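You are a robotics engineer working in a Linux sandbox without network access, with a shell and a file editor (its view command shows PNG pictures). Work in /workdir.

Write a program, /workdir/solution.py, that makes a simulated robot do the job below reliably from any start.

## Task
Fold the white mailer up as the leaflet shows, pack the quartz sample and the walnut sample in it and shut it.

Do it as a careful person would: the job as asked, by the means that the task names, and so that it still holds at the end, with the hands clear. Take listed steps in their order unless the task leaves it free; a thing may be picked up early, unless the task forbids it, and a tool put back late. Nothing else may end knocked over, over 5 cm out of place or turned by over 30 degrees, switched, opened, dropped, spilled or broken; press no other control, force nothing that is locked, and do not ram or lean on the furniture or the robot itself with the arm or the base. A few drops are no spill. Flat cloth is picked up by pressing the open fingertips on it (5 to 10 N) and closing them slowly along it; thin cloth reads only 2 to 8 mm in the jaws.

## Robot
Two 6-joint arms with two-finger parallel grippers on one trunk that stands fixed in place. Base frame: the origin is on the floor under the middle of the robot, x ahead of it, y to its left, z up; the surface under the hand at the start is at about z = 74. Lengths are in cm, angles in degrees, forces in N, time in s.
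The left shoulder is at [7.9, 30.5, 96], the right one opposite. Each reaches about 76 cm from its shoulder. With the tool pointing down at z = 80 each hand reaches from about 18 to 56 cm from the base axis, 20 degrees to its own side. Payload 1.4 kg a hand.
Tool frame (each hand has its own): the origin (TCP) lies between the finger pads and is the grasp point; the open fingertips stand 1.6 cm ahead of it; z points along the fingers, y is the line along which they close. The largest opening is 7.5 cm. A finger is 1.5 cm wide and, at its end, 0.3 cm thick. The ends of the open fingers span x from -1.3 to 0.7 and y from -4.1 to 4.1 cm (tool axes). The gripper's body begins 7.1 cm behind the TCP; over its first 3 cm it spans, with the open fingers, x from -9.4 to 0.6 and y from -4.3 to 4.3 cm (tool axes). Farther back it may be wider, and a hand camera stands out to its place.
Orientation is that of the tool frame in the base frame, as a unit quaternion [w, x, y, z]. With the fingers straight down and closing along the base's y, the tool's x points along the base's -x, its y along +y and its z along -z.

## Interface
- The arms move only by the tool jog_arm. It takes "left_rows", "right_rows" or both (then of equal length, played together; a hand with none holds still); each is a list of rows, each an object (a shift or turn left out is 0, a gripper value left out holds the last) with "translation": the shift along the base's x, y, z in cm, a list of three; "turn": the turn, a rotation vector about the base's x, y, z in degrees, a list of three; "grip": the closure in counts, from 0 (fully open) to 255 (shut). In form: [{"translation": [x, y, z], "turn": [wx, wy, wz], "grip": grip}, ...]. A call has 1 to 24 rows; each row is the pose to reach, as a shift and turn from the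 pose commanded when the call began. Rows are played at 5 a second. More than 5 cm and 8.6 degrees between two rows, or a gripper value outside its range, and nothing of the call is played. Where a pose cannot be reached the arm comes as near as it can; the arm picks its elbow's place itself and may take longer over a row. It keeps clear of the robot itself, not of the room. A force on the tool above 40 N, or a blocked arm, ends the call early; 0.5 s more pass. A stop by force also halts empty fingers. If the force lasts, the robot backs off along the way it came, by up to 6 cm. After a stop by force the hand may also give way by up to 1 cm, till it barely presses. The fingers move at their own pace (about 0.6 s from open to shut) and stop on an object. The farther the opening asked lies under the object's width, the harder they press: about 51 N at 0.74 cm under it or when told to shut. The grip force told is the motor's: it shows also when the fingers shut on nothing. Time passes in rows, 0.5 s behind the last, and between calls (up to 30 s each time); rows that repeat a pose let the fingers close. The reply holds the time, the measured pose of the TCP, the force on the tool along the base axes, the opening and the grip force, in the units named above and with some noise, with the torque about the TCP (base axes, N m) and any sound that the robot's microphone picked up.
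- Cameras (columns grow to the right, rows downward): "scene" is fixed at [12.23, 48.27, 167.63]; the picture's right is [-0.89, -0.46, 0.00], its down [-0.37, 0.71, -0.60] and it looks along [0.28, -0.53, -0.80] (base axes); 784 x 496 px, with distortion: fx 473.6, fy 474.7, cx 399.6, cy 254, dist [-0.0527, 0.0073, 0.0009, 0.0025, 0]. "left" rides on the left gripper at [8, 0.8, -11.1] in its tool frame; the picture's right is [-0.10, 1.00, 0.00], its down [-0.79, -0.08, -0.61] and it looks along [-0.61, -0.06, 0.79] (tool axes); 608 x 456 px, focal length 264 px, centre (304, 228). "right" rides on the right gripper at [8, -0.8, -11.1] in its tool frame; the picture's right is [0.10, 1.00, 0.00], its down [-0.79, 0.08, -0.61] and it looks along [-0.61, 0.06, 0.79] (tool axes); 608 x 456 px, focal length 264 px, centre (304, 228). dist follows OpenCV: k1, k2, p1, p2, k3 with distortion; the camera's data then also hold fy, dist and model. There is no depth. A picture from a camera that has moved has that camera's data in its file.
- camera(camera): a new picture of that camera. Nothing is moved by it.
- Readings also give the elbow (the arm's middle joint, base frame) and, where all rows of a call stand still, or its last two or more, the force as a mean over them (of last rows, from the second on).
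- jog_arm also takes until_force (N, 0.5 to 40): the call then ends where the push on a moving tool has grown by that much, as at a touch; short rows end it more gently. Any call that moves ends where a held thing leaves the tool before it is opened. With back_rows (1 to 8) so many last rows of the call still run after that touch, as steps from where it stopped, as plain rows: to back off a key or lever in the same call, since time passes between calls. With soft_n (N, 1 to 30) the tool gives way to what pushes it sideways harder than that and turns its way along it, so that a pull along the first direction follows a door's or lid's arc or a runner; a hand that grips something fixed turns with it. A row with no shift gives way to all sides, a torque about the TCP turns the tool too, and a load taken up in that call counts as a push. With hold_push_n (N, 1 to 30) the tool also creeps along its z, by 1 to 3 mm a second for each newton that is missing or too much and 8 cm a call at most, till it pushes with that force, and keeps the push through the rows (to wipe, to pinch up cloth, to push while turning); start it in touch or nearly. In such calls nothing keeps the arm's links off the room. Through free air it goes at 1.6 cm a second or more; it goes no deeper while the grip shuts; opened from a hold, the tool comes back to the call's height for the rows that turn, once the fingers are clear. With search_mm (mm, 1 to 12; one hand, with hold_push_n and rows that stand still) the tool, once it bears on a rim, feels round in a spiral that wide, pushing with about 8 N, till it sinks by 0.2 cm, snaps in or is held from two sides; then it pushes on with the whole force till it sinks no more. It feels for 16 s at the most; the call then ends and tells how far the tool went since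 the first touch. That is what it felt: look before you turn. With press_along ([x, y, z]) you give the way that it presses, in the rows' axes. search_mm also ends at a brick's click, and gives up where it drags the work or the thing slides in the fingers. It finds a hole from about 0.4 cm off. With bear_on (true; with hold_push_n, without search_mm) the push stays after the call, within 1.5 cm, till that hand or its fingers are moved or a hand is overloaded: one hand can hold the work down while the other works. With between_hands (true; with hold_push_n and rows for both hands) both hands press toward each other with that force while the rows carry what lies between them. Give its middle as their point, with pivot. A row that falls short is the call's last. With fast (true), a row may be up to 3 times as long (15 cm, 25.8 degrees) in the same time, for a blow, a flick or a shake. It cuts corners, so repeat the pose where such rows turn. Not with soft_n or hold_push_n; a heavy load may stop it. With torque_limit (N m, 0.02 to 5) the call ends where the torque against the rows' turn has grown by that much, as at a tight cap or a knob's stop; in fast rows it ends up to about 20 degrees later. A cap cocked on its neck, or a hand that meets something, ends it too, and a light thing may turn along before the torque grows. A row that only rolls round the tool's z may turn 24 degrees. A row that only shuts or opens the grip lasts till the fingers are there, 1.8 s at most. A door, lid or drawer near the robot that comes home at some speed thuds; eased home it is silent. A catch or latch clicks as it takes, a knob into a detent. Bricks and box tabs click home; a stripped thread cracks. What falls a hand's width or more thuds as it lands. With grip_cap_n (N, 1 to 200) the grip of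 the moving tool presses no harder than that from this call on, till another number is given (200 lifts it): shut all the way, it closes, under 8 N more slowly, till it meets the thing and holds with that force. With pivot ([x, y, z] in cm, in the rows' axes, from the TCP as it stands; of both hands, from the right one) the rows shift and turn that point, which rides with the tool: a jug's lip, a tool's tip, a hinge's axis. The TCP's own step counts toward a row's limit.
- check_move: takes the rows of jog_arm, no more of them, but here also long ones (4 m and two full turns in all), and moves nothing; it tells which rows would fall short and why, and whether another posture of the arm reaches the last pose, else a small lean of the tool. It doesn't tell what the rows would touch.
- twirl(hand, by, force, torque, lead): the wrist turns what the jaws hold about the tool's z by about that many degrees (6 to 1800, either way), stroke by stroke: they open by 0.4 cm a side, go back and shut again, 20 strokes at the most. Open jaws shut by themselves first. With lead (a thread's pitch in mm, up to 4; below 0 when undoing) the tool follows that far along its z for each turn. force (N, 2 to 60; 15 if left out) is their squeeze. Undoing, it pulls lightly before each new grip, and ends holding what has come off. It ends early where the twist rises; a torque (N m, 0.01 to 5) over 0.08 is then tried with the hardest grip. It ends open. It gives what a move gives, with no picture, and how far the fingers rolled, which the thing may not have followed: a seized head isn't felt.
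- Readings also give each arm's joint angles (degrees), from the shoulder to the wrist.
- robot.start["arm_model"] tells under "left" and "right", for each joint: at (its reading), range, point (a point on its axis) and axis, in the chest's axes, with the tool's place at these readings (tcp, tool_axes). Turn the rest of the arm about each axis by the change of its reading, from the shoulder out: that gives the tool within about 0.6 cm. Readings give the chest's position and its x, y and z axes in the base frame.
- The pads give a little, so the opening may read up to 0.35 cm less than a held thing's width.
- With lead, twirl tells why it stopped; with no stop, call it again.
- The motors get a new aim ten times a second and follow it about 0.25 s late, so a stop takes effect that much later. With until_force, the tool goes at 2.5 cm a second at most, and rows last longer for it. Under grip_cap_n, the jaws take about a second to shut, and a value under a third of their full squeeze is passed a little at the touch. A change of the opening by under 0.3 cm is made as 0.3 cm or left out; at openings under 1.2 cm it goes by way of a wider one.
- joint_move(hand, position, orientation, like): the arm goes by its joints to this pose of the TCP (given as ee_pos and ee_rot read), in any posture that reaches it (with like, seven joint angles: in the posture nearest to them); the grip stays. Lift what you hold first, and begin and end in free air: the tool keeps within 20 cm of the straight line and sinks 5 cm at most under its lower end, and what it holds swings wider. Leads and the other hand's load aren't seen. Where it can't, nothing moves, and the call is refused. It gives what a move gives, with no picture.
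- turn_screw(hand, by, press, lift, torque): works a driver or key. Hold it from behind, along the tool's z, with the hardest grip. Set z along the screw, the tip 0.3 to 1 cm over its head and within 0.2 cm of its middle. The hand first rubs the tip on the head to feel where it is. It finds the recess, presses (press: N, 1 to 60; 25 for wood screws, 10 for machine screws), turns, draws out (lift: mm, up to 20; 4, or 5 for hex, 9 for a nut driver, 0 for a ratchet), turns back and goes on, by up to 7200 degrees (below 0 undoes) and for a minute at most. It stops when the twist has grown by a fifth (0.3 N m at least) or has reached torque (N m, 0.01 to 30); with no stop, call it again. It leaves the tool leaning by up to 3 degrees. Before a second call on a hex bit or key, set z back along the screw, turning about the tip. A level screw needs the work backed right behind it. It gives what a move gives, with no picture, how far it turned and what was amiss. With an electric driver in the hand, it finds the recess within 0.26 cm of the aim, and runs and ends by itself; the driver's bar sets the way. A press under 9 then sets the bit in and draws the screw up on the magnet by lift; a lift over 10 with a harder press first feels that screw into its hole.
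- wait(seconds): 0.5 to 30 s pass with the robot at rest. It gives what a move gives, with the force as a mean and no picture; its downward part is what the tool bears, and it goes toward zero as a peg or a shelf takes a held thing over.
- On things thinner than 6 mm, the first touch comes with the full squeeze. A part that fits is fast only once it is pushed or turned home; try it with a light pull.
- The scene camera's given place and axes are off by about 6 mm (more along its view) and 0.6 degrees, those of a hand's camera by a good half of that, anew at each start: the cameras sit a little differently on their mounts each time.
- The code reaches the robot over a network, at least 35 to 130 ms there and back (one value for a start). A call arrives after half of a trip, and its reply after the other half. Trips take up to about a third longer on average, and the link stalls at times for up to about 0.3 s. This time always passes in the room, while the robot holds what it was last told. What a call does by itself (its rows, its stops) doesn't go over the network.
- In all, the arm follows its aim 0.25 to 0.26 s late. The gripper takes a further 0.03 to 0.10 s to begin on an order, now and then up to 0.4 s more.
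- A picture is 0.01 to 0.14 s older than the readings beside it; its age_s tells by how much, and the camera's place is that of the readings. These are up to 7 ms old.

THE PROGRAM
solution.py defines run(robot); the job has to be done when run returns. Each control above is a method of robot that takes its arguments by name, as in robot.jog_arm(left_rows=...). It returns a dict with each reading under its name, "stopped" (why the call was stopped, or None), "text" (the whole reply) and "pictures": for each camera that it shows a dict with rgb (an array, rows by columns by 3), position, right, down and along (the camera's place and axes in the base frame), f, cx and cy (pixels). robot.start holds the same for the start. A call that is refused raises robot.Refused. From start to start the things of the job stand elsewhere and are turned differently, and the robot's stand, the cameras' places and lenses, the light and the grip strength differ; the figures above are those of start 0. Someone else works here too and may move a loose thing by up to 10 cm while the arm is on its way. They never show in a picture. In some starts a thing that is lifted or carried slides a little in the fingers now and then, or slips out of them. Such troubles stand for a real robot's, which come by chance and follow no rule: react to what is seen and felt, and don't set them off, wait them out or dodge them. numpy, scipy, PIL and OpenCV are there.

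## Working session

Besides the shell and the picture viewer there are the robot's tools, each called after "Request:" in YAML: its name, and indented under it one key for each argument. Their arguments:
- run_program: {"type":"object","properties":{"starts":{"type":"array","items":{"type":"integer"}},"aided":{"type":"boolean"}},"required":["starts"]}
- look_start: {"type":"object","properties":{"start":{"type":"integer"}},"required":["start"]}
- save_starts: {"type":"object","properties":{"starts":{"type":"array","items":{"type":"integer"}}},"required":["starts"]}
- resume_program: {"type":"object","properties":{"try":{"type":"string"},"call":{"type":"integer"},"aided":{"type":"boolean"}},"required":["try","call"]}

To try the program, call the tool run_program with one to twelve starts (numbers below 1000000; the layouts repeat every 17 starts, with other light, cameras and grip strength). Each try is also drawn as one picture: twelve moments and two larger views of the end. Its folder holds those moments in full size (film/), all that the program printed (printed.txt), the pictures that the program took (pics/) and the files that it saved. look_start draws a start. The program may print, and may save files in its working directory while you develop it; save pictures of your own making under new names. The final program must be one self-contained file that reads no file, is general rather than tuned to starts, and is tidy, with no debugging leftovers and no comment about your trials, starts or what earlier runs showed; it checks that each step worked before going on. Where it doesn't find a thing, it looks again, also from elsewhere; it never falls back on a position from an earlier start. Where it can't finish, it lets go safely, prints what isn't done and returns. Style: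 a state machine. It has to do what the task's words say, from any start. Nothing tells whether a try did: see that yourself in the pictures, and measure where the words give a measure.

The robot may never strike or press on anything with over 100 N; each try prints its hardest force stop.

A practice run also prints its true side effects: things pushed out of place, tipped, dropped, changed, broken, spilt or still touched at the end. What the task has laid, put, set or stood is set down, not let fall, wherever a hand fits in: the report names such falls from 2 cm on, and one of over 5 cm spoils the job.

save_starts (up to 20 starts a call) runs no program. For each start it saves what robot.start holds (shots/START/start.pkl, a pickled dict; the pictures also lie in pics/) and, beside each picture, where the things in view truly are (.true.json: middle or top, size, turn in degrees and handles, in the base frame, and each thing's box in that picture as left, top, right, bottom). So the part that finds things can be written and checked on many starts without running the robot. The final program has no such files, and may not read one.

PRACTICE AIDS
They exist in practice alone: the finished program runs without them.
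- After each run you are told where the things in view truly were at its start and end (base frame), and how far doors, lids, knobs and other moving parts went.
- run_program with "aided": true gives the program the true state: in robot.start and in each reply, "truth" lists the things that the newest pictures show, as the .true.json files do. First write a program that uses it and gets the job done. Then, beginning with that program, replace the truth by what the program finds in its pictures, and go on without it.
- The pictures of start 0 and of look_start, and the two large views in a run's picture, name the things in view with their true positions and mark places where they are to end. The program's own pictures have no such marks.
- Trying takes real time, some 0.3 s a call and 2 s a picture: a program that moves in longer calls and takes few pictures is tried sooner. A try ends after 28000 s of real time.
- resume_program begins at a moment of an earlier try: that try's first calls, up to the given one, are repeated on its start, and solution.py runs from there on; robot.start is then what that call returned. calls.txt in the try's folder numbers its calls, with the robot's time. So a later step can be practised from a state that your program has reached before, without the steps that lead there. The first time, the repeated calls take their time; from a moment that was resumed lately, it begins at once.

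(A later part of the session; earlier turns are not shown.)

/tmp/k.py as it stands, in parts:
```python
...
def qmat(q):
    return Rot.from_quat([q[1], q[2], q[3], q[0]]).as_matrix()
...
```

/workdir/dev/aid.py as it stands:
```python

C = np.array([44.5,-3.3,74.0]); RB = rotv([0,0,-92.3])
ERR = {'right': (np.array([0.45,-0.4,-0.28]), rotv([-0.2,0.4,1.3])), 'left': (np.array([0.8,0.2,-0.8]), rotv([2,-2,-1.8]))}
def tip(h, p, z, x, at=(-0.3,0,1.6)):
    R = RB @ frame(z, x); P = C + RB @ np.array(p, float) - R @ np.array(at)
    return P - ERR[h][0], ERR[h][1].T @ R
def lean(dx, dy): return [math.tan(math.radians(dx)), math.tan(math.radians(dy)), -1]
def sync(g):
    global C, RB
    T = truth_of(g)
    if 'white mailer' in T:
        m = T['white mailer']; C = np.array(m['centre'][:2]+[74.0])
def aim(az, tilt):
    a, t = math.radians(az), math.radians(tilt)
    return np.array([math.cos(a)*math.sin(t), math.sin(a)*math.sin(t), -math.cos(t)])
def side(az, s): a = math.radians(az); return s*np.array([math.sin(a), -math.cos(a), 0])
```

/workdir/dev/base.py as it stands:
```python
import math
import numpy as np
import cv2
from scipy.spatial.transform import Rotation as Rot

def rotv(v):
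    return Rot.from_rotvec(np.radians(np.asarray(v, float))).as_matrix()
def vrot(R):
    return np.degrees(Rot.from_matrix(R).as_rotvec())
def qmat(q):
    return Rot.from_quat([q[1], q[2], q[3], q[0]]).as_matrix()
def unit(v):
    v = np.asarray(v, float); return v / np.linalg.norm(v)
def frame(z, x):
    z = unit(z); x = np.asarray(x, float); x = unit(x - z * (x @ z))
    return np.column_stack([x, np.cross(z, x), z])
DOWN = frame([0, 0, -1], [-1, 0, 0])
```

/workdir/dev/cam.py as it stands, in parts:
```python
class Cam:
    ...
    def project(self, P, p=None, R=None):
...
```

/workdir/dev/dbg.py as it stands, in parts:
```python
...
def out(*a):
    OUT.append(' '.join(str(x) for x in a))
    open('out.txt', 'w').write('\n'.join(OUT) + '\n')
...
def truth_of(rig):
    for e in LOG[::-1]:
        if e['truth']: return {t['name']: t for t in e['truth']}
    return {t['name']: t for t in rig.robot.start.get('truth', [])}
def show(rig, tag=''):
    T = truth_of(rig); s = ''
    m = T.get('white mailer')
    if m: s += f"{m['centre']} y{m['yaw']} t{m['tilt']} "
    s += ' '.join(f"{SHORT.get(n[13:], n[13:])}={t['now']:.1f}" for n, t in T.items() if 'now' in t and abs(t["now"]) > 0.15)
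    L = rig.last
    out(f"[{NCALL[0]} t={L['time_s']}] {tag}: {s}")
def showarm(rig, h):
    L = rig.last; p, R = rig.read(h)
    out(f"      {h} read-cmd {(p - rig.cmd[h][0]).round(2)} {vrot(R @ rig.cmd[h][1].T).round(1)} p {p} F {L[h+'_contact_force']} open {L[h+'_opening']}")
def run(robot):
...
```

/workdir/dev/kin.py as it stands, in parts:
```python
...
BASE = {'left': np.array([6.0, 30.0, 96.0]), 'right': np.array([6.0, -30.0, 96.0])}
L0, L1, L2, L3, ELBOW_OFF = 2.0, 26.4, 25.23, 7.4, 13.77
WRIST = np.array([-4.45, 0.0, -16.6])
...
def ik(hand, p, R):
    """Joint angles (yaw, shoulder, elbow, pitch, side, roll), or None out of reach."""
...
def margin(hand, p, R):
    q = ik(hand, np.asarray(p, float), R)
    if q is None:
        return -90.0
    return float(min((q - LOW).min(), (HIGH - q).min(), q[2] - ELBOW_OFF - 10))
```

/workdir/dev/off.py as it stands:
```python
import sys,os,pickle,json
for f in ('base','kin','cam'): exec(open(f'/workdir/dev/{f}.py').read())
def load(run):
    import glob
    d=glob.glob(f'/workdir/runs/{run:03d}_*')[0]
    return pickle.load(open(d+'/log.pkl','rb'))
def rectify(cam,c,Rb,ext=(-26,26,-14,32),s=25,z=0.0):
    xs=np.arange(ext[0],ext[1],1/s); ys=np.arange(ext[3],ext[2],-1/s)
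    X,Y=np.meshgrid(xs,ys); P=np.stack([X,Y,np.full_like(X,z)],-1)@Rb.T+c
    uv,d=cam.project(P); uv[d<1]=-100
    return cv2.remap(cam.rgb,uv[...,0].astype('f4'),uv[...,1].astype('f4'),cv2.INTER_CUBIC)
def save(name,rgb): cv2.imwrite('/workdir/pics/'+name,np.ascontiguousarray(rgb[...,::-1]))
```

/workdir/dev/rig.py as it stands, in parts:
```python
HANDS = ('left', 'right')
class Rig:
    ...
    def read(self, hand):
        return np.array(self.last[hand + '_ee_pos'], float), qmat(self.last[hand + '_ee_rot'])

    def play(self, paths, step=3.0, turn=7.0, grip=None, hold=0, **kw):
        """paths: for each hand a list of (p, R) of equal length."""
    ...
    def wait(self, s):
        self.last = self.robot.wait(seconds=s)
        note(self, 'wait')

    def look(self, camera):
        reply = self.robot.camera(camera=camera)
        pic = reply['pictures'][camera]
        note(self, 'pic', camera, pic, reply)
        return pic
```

```bash
cd /workdir && d=$(ls -d runs/* | tail -1); cat $d/out.txt | cut -c1-220; cat > /tmp/v.py <<'E'
exec(open('/workdir/dev/off.py').read())
L=[e for e in load(19) if e['kind']=='pic']
ims=[]
for k,e in enumerate(L):
    cam=Cam(e['pic']); p=np.array(e['last']['left_ee_pos']); R=qmat(e['last']['left_ee_rot'])
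    s=16
    us=np.arange(-14,14,1/s); zs=np.arange(-26,4,1/s)
    U,Z=np.meshgrid(us,zs)
    if k<2: P=np.stack([U,0*U,Z],-1)
    else: P=np.stack([0*U-0.3,U,Z],-1)
    uv,d=cam.project(P@R.T+p)
    im=cv2.remap(cam.rgb,uv[...,0].astype('f4'),uv[...,1].astype('f4'),cv2.INTER_CUBIC)
    im=(255*(im/255.)**0.55).astype('u1')
    for u in range(-14,14,2): cv2.line(im,((u+14)*s,0),((u+14)*s,im.shape[0]),(255,0,0) if u==0 else (0,200,255),1) if u%4==0 else None
    for z in range(-24,4,4): cv2.line(im,(0,(z+26)*s),(im.shape[1],(z+26)*s),(255,0,0) if z==0 else (0,200,255),1)
    ims.append(im)
save('m0.png',np.vstack([np.hstack(ims[:2]),np.hstack(ims[2:4])]))
E
python3 /tmp/v.py
```

```text
cat: runs/019_start15/out.txt: No such file or directory
```

View /workdir/pics/m0.png

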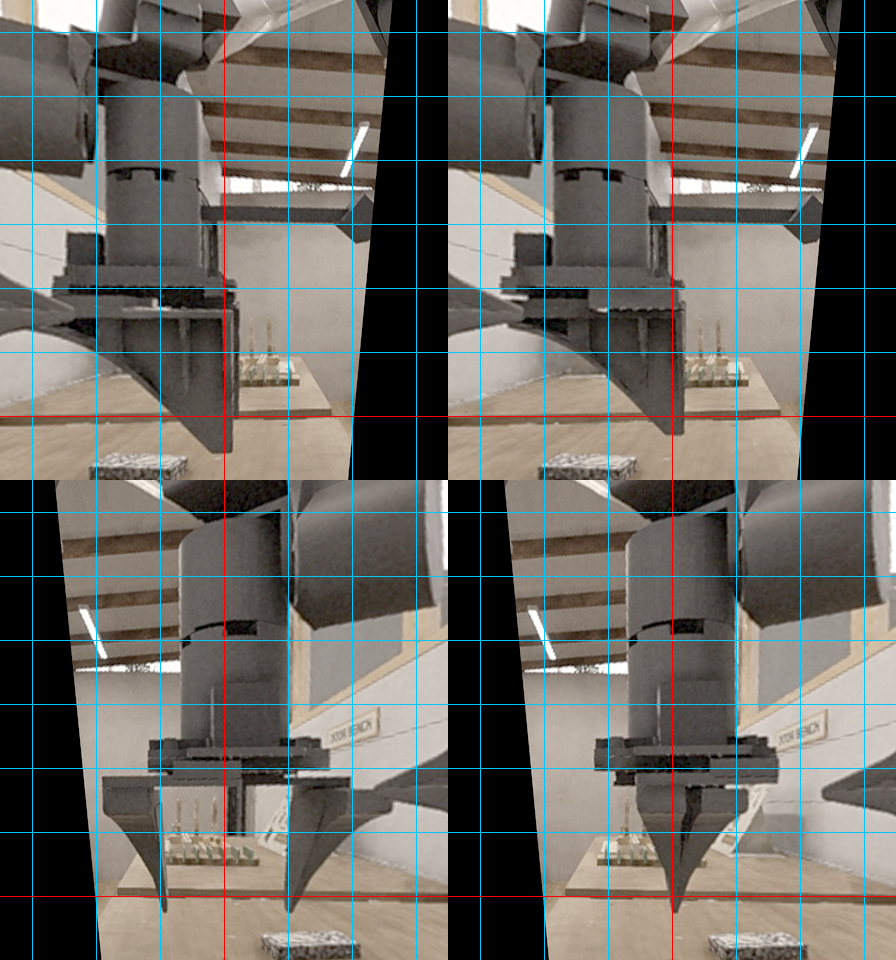

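```bash
cd /workdir
cat > dev/e4.py <<'E'
def resync(g):
    global C, RB
    m = truth_of(g)['white mailer']; C = np.array(m['centre'][:2]+[74.0]); RB = rotv([0,0,m['yaw']])
def main(g):
    global C, RB
    for h in HANDS: ERR[h] = (np.zeros(3), np.eye(3))
    g.look('scene'); resync(g); g.cmd['left']=(g.cmd['left'][0]-[0,0,1.0],g.cmd['left'][1])
    def T(x,z,l): return tip('right',[x,0,z],lean(-l,0),[0,-1,0])
    def arc(a,r=5.0,l=45):
        a=math.radians(a); return T(9.85+r*math.cos(a),0.15+r*math.sin(a),l)
    L=lambda b: max(0,min(55,130-b))
    def fold(a): g.play({'right':[arc(b,5.0,L(b)) for b in range(30,a+1,15)]}, step=1.5,hold=2); show(g,f'fold {a}'); showarm(g,'right')
    def back(a): g.play({'right':[arc(b,5.0,L(b)) for b in range(a,29,-15)]}, step=1.5); show(g,f'back {a}')
    fold(150); back(150)
    fold(150); back(150)
    fold(150); g.wait(20); show(g,'held'); back(150)
    g.play({'right':[T(22,6,40),T(20,16,20),T(9,16,10),T(9,5,0)]}); show(g,'over')
    for a in (60,40,20):
        g.play({'right':[arc(b,5,0) for b in range(100,a-1,-20)]},step=1.5,hold=1); show(g,f'push back {a}')
        g.play({'right':[arc(b,5,0) for b in range(a,101,20)]},step=1.5,hold=1); show(g,f'free')
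    g.look('scene')
E
cat dev/base.py dev/kin.py dev/rig.py dev/dbg.py dev/aid.py dev/e4.py > solution.py
```

```text
(no output)
```

Request:
resume_program:
  try: "017_start9"
  call: 38
  aided: true

```text
start 9: the program ran to its end; ended at 128 s after 16 calls; force stops 0; side effects: sample mailer is still touched; picture: runs/020_start9/film.png
truly, at the start (base frame, cm): white mailer middle [46.0, 2.8, 74.1], turned -70.0 degrees; quartz sample middle [51.6, 32.4, 74.9], turned -130.0 degrees; white mailer inside top [46.4, 2.9, 74.3], turned -70.0 degrees; walnut sample middle [49.1, -35.9, 74.9], turned 84.0 degrees; white mailer left inner wall middle [39.3, 21.5, 74.1], turned to 0.0 degrees (shut 90.0, open 0.0); white mailer left wall top middle [40.5, 18.3, 74.1], turned to 0.0 degrees (shut 90.0, open 0.0); white mailer left outer wall middle [41.6, 15.0, 74.1], turned to -0.0 degrees (shut 90.0, open 0.0); white mailer left front ear middle [33.8, 11.2, 74.1], turned to -0.0 degrees (shut 90.0, open 0.0); white mailer left back ear middle [50.1, 17.0, 74.1], turned to 0.0 degrees (shut 90.0, open 0.0)
truly, at the end (base frame, cm): white mailer middle [34.0, 1.3, 74.2], turned -77.0 degrees; quartz sample middle [51.6, 32.4, 74.9], turned -130.0 degrees; white mailer inside top [34.4, 1.4, 74.3], turned -77.0 degrees; walnut sample middle [49.1, -35.9, 74.9], turned 84.0 degrees; white mailer right outer wall middle [36.8, -10.6, 76.2], turned to 41.5 degrees (shut 90.0, open 0.0); white mailer right wall top middle [37.3, -13.1, 78.6], turned to 1.9 degrees (shut 90.0, open 0.0); white mailer left outer wall middle [31.1, 14.0, 74.2], turned to 0.7 degrees (shut 90.0, open 0.0); white mailer right inner wall middle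 [37.9, -15.5, 80.9], turned to 0.8 degrees (shut 90.0, open 0.0); white mailer back wall middle [42.6, 3.3, 74.2], turned to -0.0 degrees (shut 90.0, open 0.0); white mailer front wall middle [25.5, -0.7, 74.1], turned to -0.0 degrees (shut 90.0, open 0.0); white mailer right front ear middle [28.3, -12.3, 74.2], turned to 0.3 degrees (shut 90.0, open 0.0); white mailer left back ear middle [39.8, 14.9, 74.2], turned to 1.2 degrees (shut 90.0, open 0.0); white mailer left front ear middle [22.9, 11.1, 74.1], turned to 0.0 degrees (shut 90.0, open 0.0); white mailer left wall top middle [30.3, 17.4, 74.2], turned to 0.4 degrees (shut 90.0, open 0.0); white mailer right back ear middle [45.2, -8.4, 74.2], turned to 0.0 degrees (shut 90.0, open 0.0); white mailer left inner wall middle [29.6, 20.7, 74.3], turned to 0.2 degrees (shut 90.0, open 0.0)
truly, parts that move: white mailer left inner wall turns from 90 (shut) to 0 (open) degrees: 0 at the start, 0 to 0.2 on the way, 0.2 at the end; white mailer left wall top turns from 90 (shut) to 0 (open) degrees: 0 at the start, 0 to 0.4 on the way, 0.4 at the end; white mailer left outer wall turns from 90 (shut) to 0 (open) degrees: -0 at the start, -0 to 4.1 on the way, 0.7 at the end; white mailer left front ear turns from 90 (shut) to 0 (open) degrees: -0 at the start, -0 to -0 on the way, 0 at the end; white mailer left back ear turns from 90 (shut) to 0 (open) degrees: 0 at the start, 0 to 2.4 on the way, 1.2 at the end; white mailer front wall turns from 90 (shut) to 0 (open) degrees: 0 at the start, -2.7 to 0 on the way, -0 at the end; white mailer back wall turns from 90 (shut) to 0 (open) degrees: 0 at the start, -1.5 to 0.2 on the way, -0 at the end; white mailer right outer wall turns from 90 (shut) to 0 (open)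 degrees: -0 at the start, -0.1 to 141.2 on the way, 41.5 at the end
```

```bash
cd /workdir && cat $(ls -d runs/* | tail -1)/out.txt | cut -c1-130
```

```text
[2 t=70.5] fold 150: [34.0, 1.3, 74.1] y-77.0 t0 rt=2.2 ro=140.9 ri=0.9 lo=0.7 lbe=1.2 rfe=0.3 lt=0.4 li=0.2
      right read-cmd [ 0.06 -0.56  0.47] [-1.4  0.2  0.8] p [35.01 -4.61 78.72] F [0.4, -4.1, 9.6] open 0.0
[3 t=74.3] back 150: [34.0, 1.3, 74.2] y-77.0 t0 ro=76.8 rt=2.2 ri=0.9 lo=0.7 rfe=0.3 lbe=1.2 lt=0.4 li=0.2
[4 t=78.5] fold 150: [34.0, 1.3, 74.1] y-77.0 t0 rt=2.2 ro=141.1 ri=0.9 lo=0.7 lbe=1.2 rfe=0.3 lt=0.4 li=0.2
      right read-cmd [-0.03 -0.54  0.48] [-1.2  0.3  0.6] p [34.92 -4.59 78.73] F [0.5, -4.1, 11.0] open 0.0
[5 t=82.3] back 150: [34.0, 1.3, 74.2] y-77.0 t0 ro=79.5 rt=2.2 lo=0.7 ri=0.9 rfe=0.3 lbe=1.2 lt=0.4 li=0.2
[6 t=86.4] fold 150: [34.0, 1.3, 74.1] y-77.0 t0 rt=2.2 ro=141.0 ri=0.9 lo=0.7 lbe=1.2 rfe=0.3 lt=0.4 li=0.2
      right read-cmd [ 0.   -0.55  0.5 ] [-1.3  0.5  0.6] p [34.95 -4.6  78.75] F [0.1, -3.7, 9.6] open 0.0
[7 t=107.0] held: [34.0, 1.3, 74.1] y-77.0 t0 rt=2.2 ro=141.2 ri=0.9 lo=0.7 lbe=1.2 rfe=0.3 lt=0.4 li=0.2
[8 t=110.8] back 150: [34.0, 1.3, 74.2] y-77.0 t0 ro=83.7 rt=2.2 lo=0.7 ri=0.9 rfe=0.3 lbe=1.2 lt=0.4 li=0.2
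[9 t=114.4] over: [34.0, 1.3, 74.1] y-77.0 t0 rt=2.1 ro=79.1 ri=0.9 lo=0.7 rfe=0.3 lbe=1.2 lt=0.4 li=0.2
[10 t=116.2] push back 60: [34.0, 1.3, 74.2] y-77.0 t0 rt=1.9 ro=54.4 ri=0.8 lo=0.7 rfe=0.3 lbe=1.2 lt=0.4 li=0.2
[11 t=118.0] free: [34.0, 1.3, 74.2] y-77.0 t0 rt=1.9 ro=65.7 ri=0.8 lo=0.7 rfe=0.3 lbe=1.2 lt=0.4 li=0.2
[12 t=120.1] push back 40: [34.0, 1.3, 74.2] y-77.0 t0 rt=1.9 ro=37.9 ri=0.8 lo=0.7 rfe=0.3 lbe=1.2 lt=0.4 li=0.2
[13 t=122.3] free: [34.0, 1.3, 74.2] y-77.0 t0 rt=1.9 ro=61.6 ri=0.8 lo=0.7 lbe=1.2 rfe=0.3 lt=0.4 li=0.2
[14 t=124.9] push back 20: [34.0, 1.3, 74.2] y-77.0 t0 rt=1.9 ro=19.3 ri=0.8 lo=0.7 rfe=0.3 lbe=1.2 lt=0.4 li=0.2
[15 t=127.5] free: [34.0, 1.3, 74.2] y-77.0 t0 ro=41.5 rt=1.9 lo=0.7 ri=0.8 rfe=0.3 lbe=1.2 lt=0.4 li=0.2
```

```bash
cd /workdir
cat > dev/e5.py <<'E'
def main(g):
    def probe(tag, goals):
        args={}
        for h,path in goals.items():
            pc,Rc=g.cmd[h]
            args[h+'_rows']=[dict(translation=(np.array(p,float)-pc).tolist(),turn=vrot(R@Rc.T).tolist()) for p,R in path]
        r=g.robot.check_move(**args)
        out(tag, {k:v for k,v in r.items() if k not in ('text','pictures','truth')})
    D=lambda x,z=(0,0,-1): frame(z,x)
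    probe('a',{'left':[([x,10,78],D([-1,0,0])) for x in (32,26,24,22,20,18)]})
    probe('b',{'left':[([32,25,80],DOWN)]+[([32,y,80],D([-1,0,0])) for y in (12,10,8,6,4,2)],'right':[([32,-25,80],DOWN)]+[([32,-y,80],D([-1,0,0])) for y in (12,10,8,6,4,2)]})
    out(pickle.dumps(0)); out(g.robot.start['arm_model']['left'])
E
cat dev/base.py dev/kin.py dev/rig.py dev/dbg.py dev/aid.py dev/e5.py > solution.py; MUJOCO_GL=egl python3 -c "
import mujoco
m=mujoco.MjModel.from_xml_string('<mujoco><worldbody><geom size=\"1\"/></worldbody></mujoco>')
r=mujoco.Renderer(m); print('egl ok')" 2>&1 | tail -1;  MUJOCO_GL=osmesa python3 -c "
import mujoco
m=mujoco.MjModel.from_xml_string('<mujoco><worldbody><geom size=\"1\"/></worldbody></mujoco>')
r=mujoco.Renderer(m); print('osmesa ok')" 2>&1 | tail -1
```

```text
AttributeError: 'NoneType' object has no attribute 'eglQueryString'
AttributeError: 'NoneType' object has no attribute 'glGetError'
```

Request:
run_program:
  starts: [9]
  aided: true

```text
start 9: the program ran to its end; ended at 0 s after 2 calls; force stops 0; side effects: none; picture: runs/021_start9/film.png
truly, at the start (base frame, cm): white mailer middle [46.0, 2.8, 74.1], turned -70.0 degrees; quartz sample middle [51.6, 32.4, 74.9], turned -130.0 degrees; white mailer inside top [46.4, 2.9, 74.3], turned -70.0 degrees; walnut sample middle [49.1, -35.9, 74.9], turned 84.0 degrees; white mailer left inner wall middle [39.3, 21.5, 74.1], turned to 0.0 degrees (shut 90.0, open 0.0); white mailer left wall top middle [40.5, 18.3, 74.1], turned to 0.0 degrees (shut 90.0, open 0.0); white mailer left outer wall middle [41.6, 15.0, 74.1], turned to -0.0 degrees (shut 90.0, open 0.0); white mailer left front ear middle [33.8, 11.2, 74.1], turned to -0.0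 degrees (shut 90.0, open 0.0); white mailer left back ear middle [50.1, 17.0, 74.1], turned to 0.0 degrees (shut 90.0, open 0.0)
truly, at the end (base frame, cm): white mailer middle [46.0, 2.8, 74.1], turned -70.0 degrees; quartz sample middle [51.6, 32.4, 74.9], turned -130.0 degrees; white mailer inside top [46.4, 2.9, 74.3], turned -70.0 degrees; walnut sample middle [49.1, -35.9, 74.9], turned 84.0 degrees; white mailer left inner wall middle [39.3, 21.5, 74.1], turned to 0.0 degrees (shut 90.0, open 0.0); white mailer left wall top middle [40.5, 18.3, 74.1], turned to 0.0 degrees (shut 90.0, open 0.0); white mailer left outer wall middle [41.6, 15.0, 74.1], turned to -0.0 degrees (shut 90.0, open 0.0); white mailer left front ear middle [33.8, 11.2, 74.1], turned to -0.0 degrees (shut 90.0, open 0.0); white mailer left back ear middle [50.1, 17.0, 74.1], turned to 0.0 degrees (shut 90.0, open 0.0)
truly, parts that move: white mailer left inner wall turns from 90 (shut) to 0 (open) degrees: 0 at the start, 0 to 0 on the way, 0 at the end; white mailer left wall top turns from 90 (shut) to 0 (open) degrees: 0 at the start, 0 to 0 on the way, 0 at the end; white mailer left outer wall turns from 90 (shut) to 0 (open) degrees: -0 at the start, -0 to -0 on the way, -0 at the end; white mailer left front ear turns from 90 (shut) to 0 (open) degrees: -0 at the start, -0 to -0 on the way, -0 at the end; white mailer left back ear turns from 90 (shut) to 0 (open) degrees: 0 at the start, 0 to 0 on the way, 0 at the end
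```

```bash
cd /workdir && cat $(ls -d runs/* | tail -1)/out.txt | cut -c1-1500
```

```text
a {'stopped': None, 'every row is in reach': ''}
b {'stopped': None, 'left hand would fall short': 'row 5 (row 5: the arm would meet the other arm; short by 1.1 cm and 0.0 degrees; another posture of the arm reaches the last pose)', 'right hand would fall short': 'row 5 (row 5: the arm would meet the other arm; short by 1.1 cm and 0.0 degrees; another posture of the arm reaches the last pose)'}
b'\x80\x04K\x00.'
{'at': [-34.82, 5.63, 0.0, 105.18, 69.19, 90.43, -34.55], 'range': [[-148.0, 173.0], [-88.0, 118.0], [0.0, 0.0], [2.0, 175.0], [-88.0, 88.0], [2.0, 178.0], [-118.0, 118.0]], 'point': [[6.0, 30.0, -4.09], [7.64, 31.14, 0.0], [7.64, 31.14, 0.0], [9.77, 32.62, 26.27], [30.32, 46.91, 23.17], [33.56, 49.17, 15.77], [30.31, 46.94, 12.24]], 'axis': [[0.0, 0.0, -1.0], [-0.571, 0.821, 0.0], [0.0, 0.0, 0.0], [-0.571, 0.821, 0.0], [-0.571, 0.821, 0.0], [0.821, 0.571, 0.0], [0.0043, -0.0062, 1.0]], 'slides': [False, False, False, False, False, False, False], 'tcp': [25.85, 47.0, -0.84], 'tool_axes': [[-1.0, -0.0046, 0.0043], [-0.0046, 1.0, 0.0062], [-0.0043, 0.0062, -1.0]]}
```

```bash
cd /workdir && cat > /tmp/k.py <<'E'
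exec(open('/workdir/dev/off.py').read())
def fk(hand,q):
    a=np.radians(q.copy()); a[2]-=math.radians(ELBOW_OFF); a[3]+=math.radians(ELBOW_OFF)
    p=BASE[hand].copy(); R=np.eye(3); ax=[];pt=[]
    for i,(off,u) in enumerate((([0,0,0],[0,0,1]),([L0,0,0],[0,1,0]),([0,0,L1],[0,1,0]),([0,0,L2],[0,1,0]),([0,0,L3],[-1,0,0]),([0,0,0],[0,0,1]))):
        p=p+R@np.array(off,float); ax.append(R@np.array(u,float)); pt.append(p); R=R@rotv(np.degrees(a[i])*np.array(u))
    t=p-R@WRIST
    J=np.array([np.r_[np.cross(u,t-c)/100,u] for u,c in zip(ax,pt)]).T
    return t,R,J
D=[];T=[]
for run in (8,9,10,11,12,13,14,15,17):
    try: L=load(run)
    except Exception as e: continue
    for e in L:
        if e['kind']!='jog' or e['last']['stopped'] or any('reach' in k for k in e['last']): continue
        for h in ('left','right'):
            l=e['last']; p=np.array(l[h+'_ee_pos']); R=qmat(l[h+'_ee_rot'])
            q=ik(h,p,R); qc=ik(h,*e['cmd'][h])
            if q is None or qc is None: continue
            t,R2,J=fk(h,q)
            w=np.r_[l[h+'_contact_force'],l[h+'_moment']]
            D.append(np.radians(q-qc)); T.append(J.T@w)
D=np.array(D);T=np.array(T); print(len(D))
for i in range(6):
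    m=np.abs(D[:,i])<0.3
    k=np.polyfit(D[m,i],T[m,i],1); r=T[m,i]-np.polyval(k,D[m,i])
    big=m&(np.abs(D[:,i])>np.percentile(np.abs(D[m,i]),85))
    print(i,k.round(2),'res',np.median(np.abs(r)).round(3),'ratio',np.median(T[big,i]/D[big,i]).round(1),'dq med/max',np.degrees(np.median(np.abs(D[:,i]))).round(2),np.degrees(np.abs(D[m,i]).max()).round(1), 'tau med',np.median(np.abs(T[:,i])).round(2))
E
python3 /tmp/k.py
```

```text
228
0 [ 3.2217e+02 -7.0000e-02] res 0.476 ratio 368.2 dq med/max 0.2 1.6 tau med 0.94
1 [336.92  -0.48] res 0.803 ratio 353.3 dq med/max 0.44 1.8 tau med 1.25
2 [257.58  -0.59] res 1.067 ratio 290.9 dq med/max 0.28 1.2 tau med 1.42
3 [11.05  0.12] res 0.2 ratio 13.1 dq med/max 0.91 5.8 tau med 0.45
4 [15.07 -0.07] res 0.128 ratio 16.1 dq med/max 0.69 4.9 tau med 0.24
5 [ 1.007e+01 -1.000e-02] res 0.068 ratio 8.6 dq med/max 0.39 2.2 tau med 0.1
```

```bash
cd /workdir && cat > dev/shape.py <<'E'

# ---- the mailer's blank: x to the right, y toward the lid, in cm
THICK = 0.3
BENCH = 74.0


def mirrored(points, sx, sy=1):
    return [(sx * x, sy * y) for x, y in points]


def both_halves(points):
    return points + mirrored(points, -1)[::-1]


def make_panels():
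    """For each panel its parent, a point on its crease, the way it points when flat, and its outline."""
    ear = [(9.49, 5.98), (14.4, 5.98), (14.8, 6.4), (14.8, 10.2), (12.25, 11.62), (9.49, 11.8)]
    wing = [(8.75, 12.15), (9.5, 12.2), (10.5, 12.65), (11.5, 13.3), (12.5, 14.4), (14.17, 16.9), (14.17, 20.45),
            (8.75, 22.35)]
    tuck = [(8.3, 22.9), (8.3, 26.32), (7.98, 27.52), (7.1, 28.4), (5.9, 28.72)]
    panels = {
        'floor': (None, (0, 0), (0, 1), both_halves([(9.85, -5.66), (9.85, 5.66)])),
        'front': ('floor', (0, -5.66), (0, -1), both_halves([(9.6, -5.66), (9.6, -12.0)])),
        'back': ('floor', (0, 5.66), (0, 1), both_halves([(9.6, 5.66), (9.6, 11.95)])),
        'lid': ('back', (0, 11.95), (0, 1), both_halves([(8.8, 11.95), (8.8, 22.9)])),
        'tuck': ('lid', (0, 22.9), (0, 1), both_halves(tuck)),
    }
    for s, tag in ((1, '+'), (-1, '-')):
        def strip(x0, y0, x1, y1):
            return mirrored([(x0, -y0), (x1, -y1), (x1, y1), (x0, y0)], s)
        panels['front ear' + tag] = ('front', (s * 9.49, 0), (s, 0), mirrored(ear, s, -1))
        panels['back ear' + tag] = ('back', (s * 9.49, 0), (s, 0), mirrored(ear, s))
        panels['outer' + tag] = ('floor', (s * 9.85, 0), (s, 0), strip(9.85, 5.84, 16.15, 5.84))
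        panels['rim' + tag] = ('outer' + tag, (s * 16.15, 0), (s, 0), strip(16.15, 5.44, 16.82, 5.44))
        panels['inner' + tag] = ('rim' + tag, (s * 16.82, 0), (s, 0), strip(16.82, 5.44, 23.0, 5.12))
        panels['wing' + tag] = ('lid', (s * 8.75, 0), (s, 0), mirrored(wing, s))
    return panels


PANELS = make_panels()
E
cat > dev/sim.py <<'E'
"""Local stand-in for the robot, for designing motions (dev only)."""
import mujoco, math, numpy as np, cv2
for _f in ('base','kin','shape'): exec(open(f'/workdir/dev/{_f}.py').read())
KP=np.array([300,300,280,13,15,10.]); KV=np.array([25,25,18,1.5,1.5,0.8]); FR=[0.4,0.6,0.6,0.1,0.08,0.04]
def S(v,k=0.01): return ' '.join(f'{x*k:.6g}' for x in np.ravel(v))
def finger_pts(s,a,b):
    prof={0:(1.6,-0.6,0.6,0.3),1:(-2,-4.0,0.65,1.15),2:(-5.6,-8.5,0.7,2.4),3:(-7.1,-9.4,0.7,2.5)}
    P=[]
    for i in (a,b):
        z,x0,x1,t=prof[i]
        for x in (x0,x1): P+=[(x,s*(0 if i<2 else 0.2),z),(x,s*t,z)]
    return np.array(P)
def build(edge,c,yaw,kc,mu):
    A=''; B=''; act=''
    for s in (1,-1):
        for k in range(3): A+=f'<mesh name="f{s}{k}" vertex="{S(finger_pts(s,k,k+1))}"/>'
    for h,bit in (('left',2),('right',4)):
        J=lambda i,ax:f'<joint name="{h}{i}" axis="{ax}" armature="{0.05 if i<3 else 0.004}" frictionloss="{FR[i]}" damping="{KV[i]}"/>'
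        G=lambda n,rest,m=0.05:f'<geom name="{h}.{n}" {rest} mass="{m}" contype="{bit}" conaffinity="{9+(6-bit)}" friction="{mu[0]}"/>'
        fing=''
        for s in (1,-1):
            fing+=f'<body name="{h}f{s}" gravcomp="1"><joint name="{h}f{s}" type="slide" axis="0 {s} 0" range="-0.001 0.0375" armature="0.3" damping="60"/>'+''.join(G(f'f{"+" if s>0 else "-"}{k}',f'type="mesh" mesh="f{s}{k}"',0.02) for k in range(3))+'</body>'
        cy=0.008 if h=='left' else -0.008
        B+=f'''<body pos="{S(BASE[h])}" gravcomp="1">{J(0,"0 0 1")}{G("j1",'type="sphere" size="0.03"')}
<body pos="{L0/100} 0 0" gravcomp="1">{J(1,"0 1 0")}{G("upper",f'type="capsule" size="0.033" fromto="0 0 0 0 0 {L1/100}"',1)}
<body pos="0 0 {L1/100}" gravcomp="1">{J(2,"0 1 0")}{G("fore",f'type="capsule" size="0.032" fromto="-0.05 0 0.02 0 0 {L2/100}"',0.8)}
<body pos="0 0 {L2/100}" gravcomp="1">{J(3,"0 1 0")}{G("link4",'type="capsule" size="0.028" fromto="0 0 0 -0.055 0 0.035"',0.1)}{G("motor",f'type="cylinder" size="0.03" fromto="-0.03 0 {L3/100} -0.083 0 {L3/100}"',0.3)}
<body pos="0 0 {L3/100}" gravcomp="1">{J(4,"-1 0 0")}{G("wrist",'type="capsule" size="0.03" fromto="0 0 -0.005 0 0 0.035"',0.3)}
<body gravcomp="1">{J(5,"0 0 1")}<inertial pos="0 0 0.06" mass="0.2" diaginertia="1e-4 1e-4 1e-4"/><body name="{h}" pos="{S(-WRIST)}" gravcomp="1">
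{G("cyl",'type="cylinder" size="0.031" fromto="-0.0445 0 -0.14 -0.0445 0 -0.10"')}{G("body",'type="box" size="0.05 0.043 0.012" pos="-0.044 0 -0.083"')}
{G("stalk",f'type="capsule" size="0.005" fromto="-0.014 0 -0.126 0.087 {cy} -0.123"',0.01)}{G("cam",f'type="sphere" size="0.016" pos="0.087 {cy} -0.123"',0.02)}{fing}
</body></body></body></body></body></body></body>'''
        for i in range(6): act+=f'<position name="{h}{i}" joint="{h}{i}" kp="{KP[i]}"/>'
        for s in (1,-1): act+=f'<position name="{h}f{s}" joint="{h}f{s}" kp="12000" forcerange="-25 25"/>'
    def panel(n):
        nonlocal A
        par,pt,d,poly=PANELS[n]; V=[(x,y,z) for x,y in poly for z in (-THICK/2,THICK/2)]
        A+=f'<mesh name="{n}" vertex="{S(V)}"/>'
        P=np.array(poly); area=abs(np.cross(P,np.roll(P,1,0)).sum())/2 if False else abs((P[:,0]*np.roll(P[:,1],1)-P[:,1]*np.roll(P[:,0],1)).sum())/2
        if par:
            along=P@np.array([d[1],-d[0]]); near=np.abs((P-pt)@np.array(d))<0.2; ln=np.ptp(along[near])
            j=f'<joint name="{n}" pos="{S([*pt,0])}" axis="{d[1]} {-d[0]} 0" range="-0.02 3.1" stiffness="{kc*ln}" damping="{0.0004*ln}" armature="1e-4" frictionloss="{0.00015*ln}" solreflimit="0.004 1"/>'
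            head=f'<body name="{n}">'
        else:
            j='<joint name="floor" type="free" armature="1e-4"/>'; head=f'<body name="{n}" pos="{S([*c,BENCH+THICK/2])}" euler="0 0 {math.radians(yaw)}">'
        return head+j+f'<geom name="{n}" type="mesh" mesh="{n}" mass="{area*5e-5}" contype="1" conaffinity="15" friction="{mu[2]}"/>'+''.join(panel(k) for k in PANELS if PANELS[k][0]==n)+'</body>'
    box=panel('floor')
    smp=''.join(f'<body name="{n}" pos="0.5 {y} 0.749"><joint name="{n}" type="free"/><geom name="{n}" type="box" size="0.05 0.025 0.009" mass="{m}" contype="1" conaffinity="15" friction="0.5"/></body>' for n,y,m in (('quartz',0.5,0.2),('walnut',-0.5,0.06)))
    eq=''.join(f'<joint joint1="{h}f1" joint2="{h}f-1" solref="0.003 1"/>' for h in ('left','right'))
    return f'''<mujoco><compiler angle="radian"/><option timestep="0.001" integrator="implicitfast" cone="elliptic" impratio="10"/>
<default><geom solref="0.002 1" solimp="0.99 0.999 0.0005"/></default><asset>{A}</asset><worldbody>
<geom name="bench" type="box" size="0.35 0.65 0.02" pos="{edge/100+0.35} 0 0.72" contype="8" conaffinity="0" friction="{mu[1]}"/>
<geom name="platform" type="box" size="0.1 0.4 0.02" pos="0.057 0 0.835" contype="8" conaffinity="0"/>{B}{box}{smp}</worldbody><equality>{eq}</equality><actuator>{act}</actuator></mujoco>'''
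def q_sim(q):
    a=np.radians(q); a[2]-=math.radians(ELBOW_OFF); a[3]+=math.radians(ELBOW_OFF); return a
class Sim:
    class Refused(Exception): pass
    def __init__(s,edge=23,c=(38,0),yaw=0,kc=0.0255,mu=(1.0,0.65,0.4),angles={},hands=None,frac=0.6):
        s.m=mujoco.MjModel.from_xml_string(build(edge,c,yaw,kc,mu)); s.d=mujoco.MjData(s.m); s.frac=frac
        s.hn=[n for n in PANELS if n!='floor']; s.ha=np.array([s.m.joint(n).qposadr[0] for n in s.hn])
        for n,a in angles.items():
            i=s.m.joint(n).qposadr[0]; s.d.qpos[i]=s.m.qpos_spring[i]=math.radians(a)
        s.cmd=hands or {'left':(np.array([31,33,96.]),DOWN),'right':(np.array([31,-33,96.]),DOWN)}
        s.qa={h:np.array([s.m.joint(f'{h}{i}').qposadr[0] for i in range(6)]) for h in s.cmd}
        s.ca={h:np.array([s.m.actuator(f'{h}{i}').id for i in range(6)]) for h in s.cmd}
        s.open={}
        for h in s.cmd:
            s.d.qpos[s.qa[h]]=s.d.ctrl[s.ca[h]]=q_sim(ik(h,*s.cmd[h])); s.open[h]=7.5
            for k in (1,-1): s.d.joint(f'{h}f{k}').qpos[0]=s.d.actuator(f'{h}f{k}').ctrl[0]=0.0375
        s.touch={}; s.frames=[]; s.run(0.1); s.start=s.reply()
    def pose(s,h): b=s.d.body(h); return b.xpos*100,b.xmat.reshape(3,3).copy()
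    def wrench(s,h):
        jp=np.zeros((3,s.m.nv)); jr=jp.copy(); mujoco.mj_jacBody(s.m,s.d,jp,jr,s.m.body(h).id)
        da=[s.m.joint(f'{h}{i}').dofadr[0] for i in range(6)]
        tau=KP*(s.d.qpos[s.qa[h]]-s.d.ctrl[s.ca[h]])+KV*s.d.qvel[da]
        return np.linalg.lstsq(np.vstack([jp,jr])[:,da].T,tau,rcond=1e-3)[0]
    def run(s,T):
        f=np.zeros(6)
        for _ in range(int(round(T/0.02))):
            for h in s.open:
                for k in (1,-1):
                    a=s.d.actuator(f'{h}f{k}'); a.ctrl[0]+=np.clip(s.open[h]/200-a.ctrl[0],-0.00125,0.00125)
            mujoco.mj_step(s.m,s.d,20)
            q=s.d.qpos[s.ha]; r=s.m.qpos_spring[s.ha]
            s.m.qpos_spring[s.ha]=r+(np.maximum(s.frac*q,np.minimum(r,q+0.17))-r)*0.02/2.8
            acc={}
            for i in range(s.d.ncon):
                c=s.d.contact[i]; a,b=sorted((s.m.geom(c.geom1).name,s.m.geom(c.geom2).name),key=lambda n:'.' not in n)
                if '.' in a or 'platform' in (a,b) or (s.cardcard and 'bench' not in (a,b)):
                    mujoco.mj_contactForce(s.m,s.d,i,f); acc[a,b]=acc.get((a,b),0)+f[0]
            for k,v in acc.items(): s.touch[k]=max(s.touch.get(k,0),v)
    cardcard=False
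    def state(s):
        b=s.d.body('floor'); R=b.xmat.reshape(3,3)
        return b.xpos*100,R.copy(),dict(zip(s.hn,np.degrees(s.d.qpos[s.ha])))
    def reply(s,stopped=None):
        r={'stopped':stopped,'time_s':round(s.d.time,1),'pictures':{}}
        for h in s.cmd:
            p,R=s.pose(h); q=Rot.from_matrix(R).as_quat(); w=s.wrench(h)
            r.update({h+'_ee_pos':p.round(2).tolist(),h+'_ee_rot':[q[3],*q[:3]],h+'_contact_force':w[:3].round(1).tolist(),h+'_moment':w[3:].round(2).tolist(),
              h+'_opening':round(100*(s.d.joint(h+'f1').qpos[0]+s.d.joint(h+'f-1').qpos[0]),2),h+'_grasp_force':abs(s.d.actuator(h+'f1').force[0])})
        r['state']=s.state()
        return r
    def wait(s,seconds): s.run(seconds); return s.reply()
    def jog_arm(s,left_rows=None,right_rows=None,until_force=None,grip_cap_n=None,**kw):
        rows={h:r for h,r in (('left',left_rows),('right',right_rows)) if r}; c0=dict(s.cmd)
        f0={h:s.wrench(h)[:3] for h in rows}
        for h in rows:
            if grip_cap_n:
                for k in (1,-1): s.m.actuator(f'{h}f{k}').forcerange[:]=[-min(51,grip_cap_n),min(51,grip_cap_n)]
        for k in range(len(next(iter(rows.values())))):
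            tgt={}; n=10
            for h in rows:
                row=rows[h][k]; P=(c0[h][0]+row['translation'],rotv(row['turn'])@c0[h][1])
                if margin(h,*P)<0:
                    s.run(0.5); r=s.reply(); r[h+' hand out of reach']=f'row {k+1} {P[0].round(1)} {None if ik(h,*P) is None else ik(h,*P).round()}'; return r
                if until_force: n=max(n,int(np.linalg.norm(P[0]-s.cmd[h][0])/2.5/0.02))
                tgt[h]=(s.d.ctrl[s.ca[h]].copy(),q_sim(ik(h,*P))); s.cmd[h]=P
                if 'grip' in row: s.open[h]=7.5*(1-row['grip']/255)-(0.6 if row['grip']==255 else 0)
            for i in range(1,n+1):
                for h,(a,b) in tgt.items(): s.d.ctrl[s.ca[h]]=a+(b-a)*i/n
                s.run(0.02)
                for h in rows:
                    F=s.wrench(h)[:3]
                    if np.linalg.norm(F)>40 or (until_force and np.linalg.norm(F-f0[h])>until_force):
                        for g in rows: s.cmd[g]=s.pose(g); s.d.ctrl[s.ca[g]]=s.d.qpos[s.qa[g]]
                        s.run(0.5); return s.reply('force')
        s.run(0.5); return s.reply()
    def render(s,az,el,dist=62,look=None,W=300,H=250,f=400):
        look=(s.state()[0]+[0,0,7]) if look is None else np.array(look,float)
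        a,e=math.radians(az),math.radians(el); z=-np.array([math.cos(a)*math.cos(e),math.sin(a)*math.cos(e),math.sin(e)])
        x=unit(np.cross(z,[0,0,1])); y=np.cross(z,x); U,V=np.meshgrid((np.arange(W)-W/2)/f,(np.arange(H)-H/2)/f)
        D=z+U[...,None]*x+V[...,None]*y; D/=np.linalg.norm(D,axis=-1,keepdims=True)
        gid=np.zeros(W*H,'i4'); t=np.zeros(W*H); N=np.zeros(W*H*3)
        mujoco.mj_multiRay(s.m,s.d,(look-z*dist)/100,D.ravel(),None,1,-1,gid,t,N,W*H,10.)
        col=np.zeros((s.m.ngeom+1,3)); col[-1]=40
        for i in range(s.m.ngeom):
            n=s.m.geom(i).name; col[i]=(110,150,255) if n[:5]=='left.' else (255,130,110) if n[:6]=='right.' else (170,130,80) if n=='bench' else (90,90,90) if n=='platform' else (120,220,120) if n in('quartz','walnut') else (255,255,245)
        N=N.reshape(H,W,3); sh=0.45+0.3*np.abs((N*D).sum(-1))+0.25*np.abs(N@unit([0.3,0.5,0.8])); gid=gid.reshape(H,W)
        im=col[gid]*sh[...,None]; im[1:][gid[1:]!=gid[:-1]]*=0.5; im[:,1:][gid[:,1:]!=gid[:,:-1]]*=0.5
        return np.ascontiguousarray(im.clip(0,255).astype('u1'))
    def snap(s,tag,views):
        for v in views:
            im=s.render(*v); cv2.putText(im,tag,(3,12),0,0.4,(255,255,0),1); s.frames.append(im)
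    def sheet(s,name='s.png',cols=4):
        F=s.frames+[s.frames[0]*0]*(-len(s.frames)%cols)
        cv2.imwrite('/workdir/pics/'+name,np.vstack([np.hstack(F[i:i+cols]) for i in range(0,len(F),cols)])[...,::-1])
E
cat > /tmp/t.py <<'E'
import sys,time; sys.path.insert(0,'/workdir/dev')
from sim import *
t=time.time(); s=Sim(angles={'front':89,'back':89,'front ear+':90,'back ear+':90,'outer+':60},yaw=-90); s.run(2); print(time.time()-t, s.state())
s.jog_arm(left_rows=[dict(translation=[6*i/10,-24*i/10,-16*i/10],turn=[-3*i,0,0]) for i in range(1,11)]); print(s.touch,time.time()-t)
s.snap('a',[(180,35),(-90,20),(0,30),(130,50)]); s.sheet(); print(time.time()-t)
E
python3 /tmp/t.py
```

```text
0.1110990047454834 (array([ 3.80000390e+01, -4.11339663e-06,  7.41521196e+01]), array([[ 1.69841171e-07,  9.99999968e-01,  2.52220697e-04],
       [-9.99999997e-01,  1.87950773e-07, -7.18005963e-05],
       [-7.18006414e-05, -2.52220684e-04,  9.99999966e-01]]), {'front': np.float64(89.03556922744501), 'back': np.float64(88.98134026389394), 'lid': np.float64(-0.032584181285201685), 'tuck': np.float64(-0.0032892867527140883), 'front ear+': np.float64(89.99999317408245), 'back ear+': np.float64(89.99999317904253), 'outer+': np.float64(59.55436427540636), 'rim+': np.float64(-0.12654469113667435), 'inner+': np.float64(-0.10284842082362329), 'wing+': np.float64(-0.0019141068327846525), 'front ear-': np.float64(-0.002156912880730541), 'back ear-': np.float64(-0.002322731719940808), 'outer-': np.float64(-0.01645638055986335), 'rim-': np.float64(0.004627231545317405), 'inner-': np.float64(0.006849988415205015), 'wing-': np.float64(-0.0019140952260938854)})
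{('left.f-1', 'wing-'): 0, ('left.body', 'wing-'): np.float64(0.5774999380557573)} 0.27157044410705566
0.42646193504333496
```

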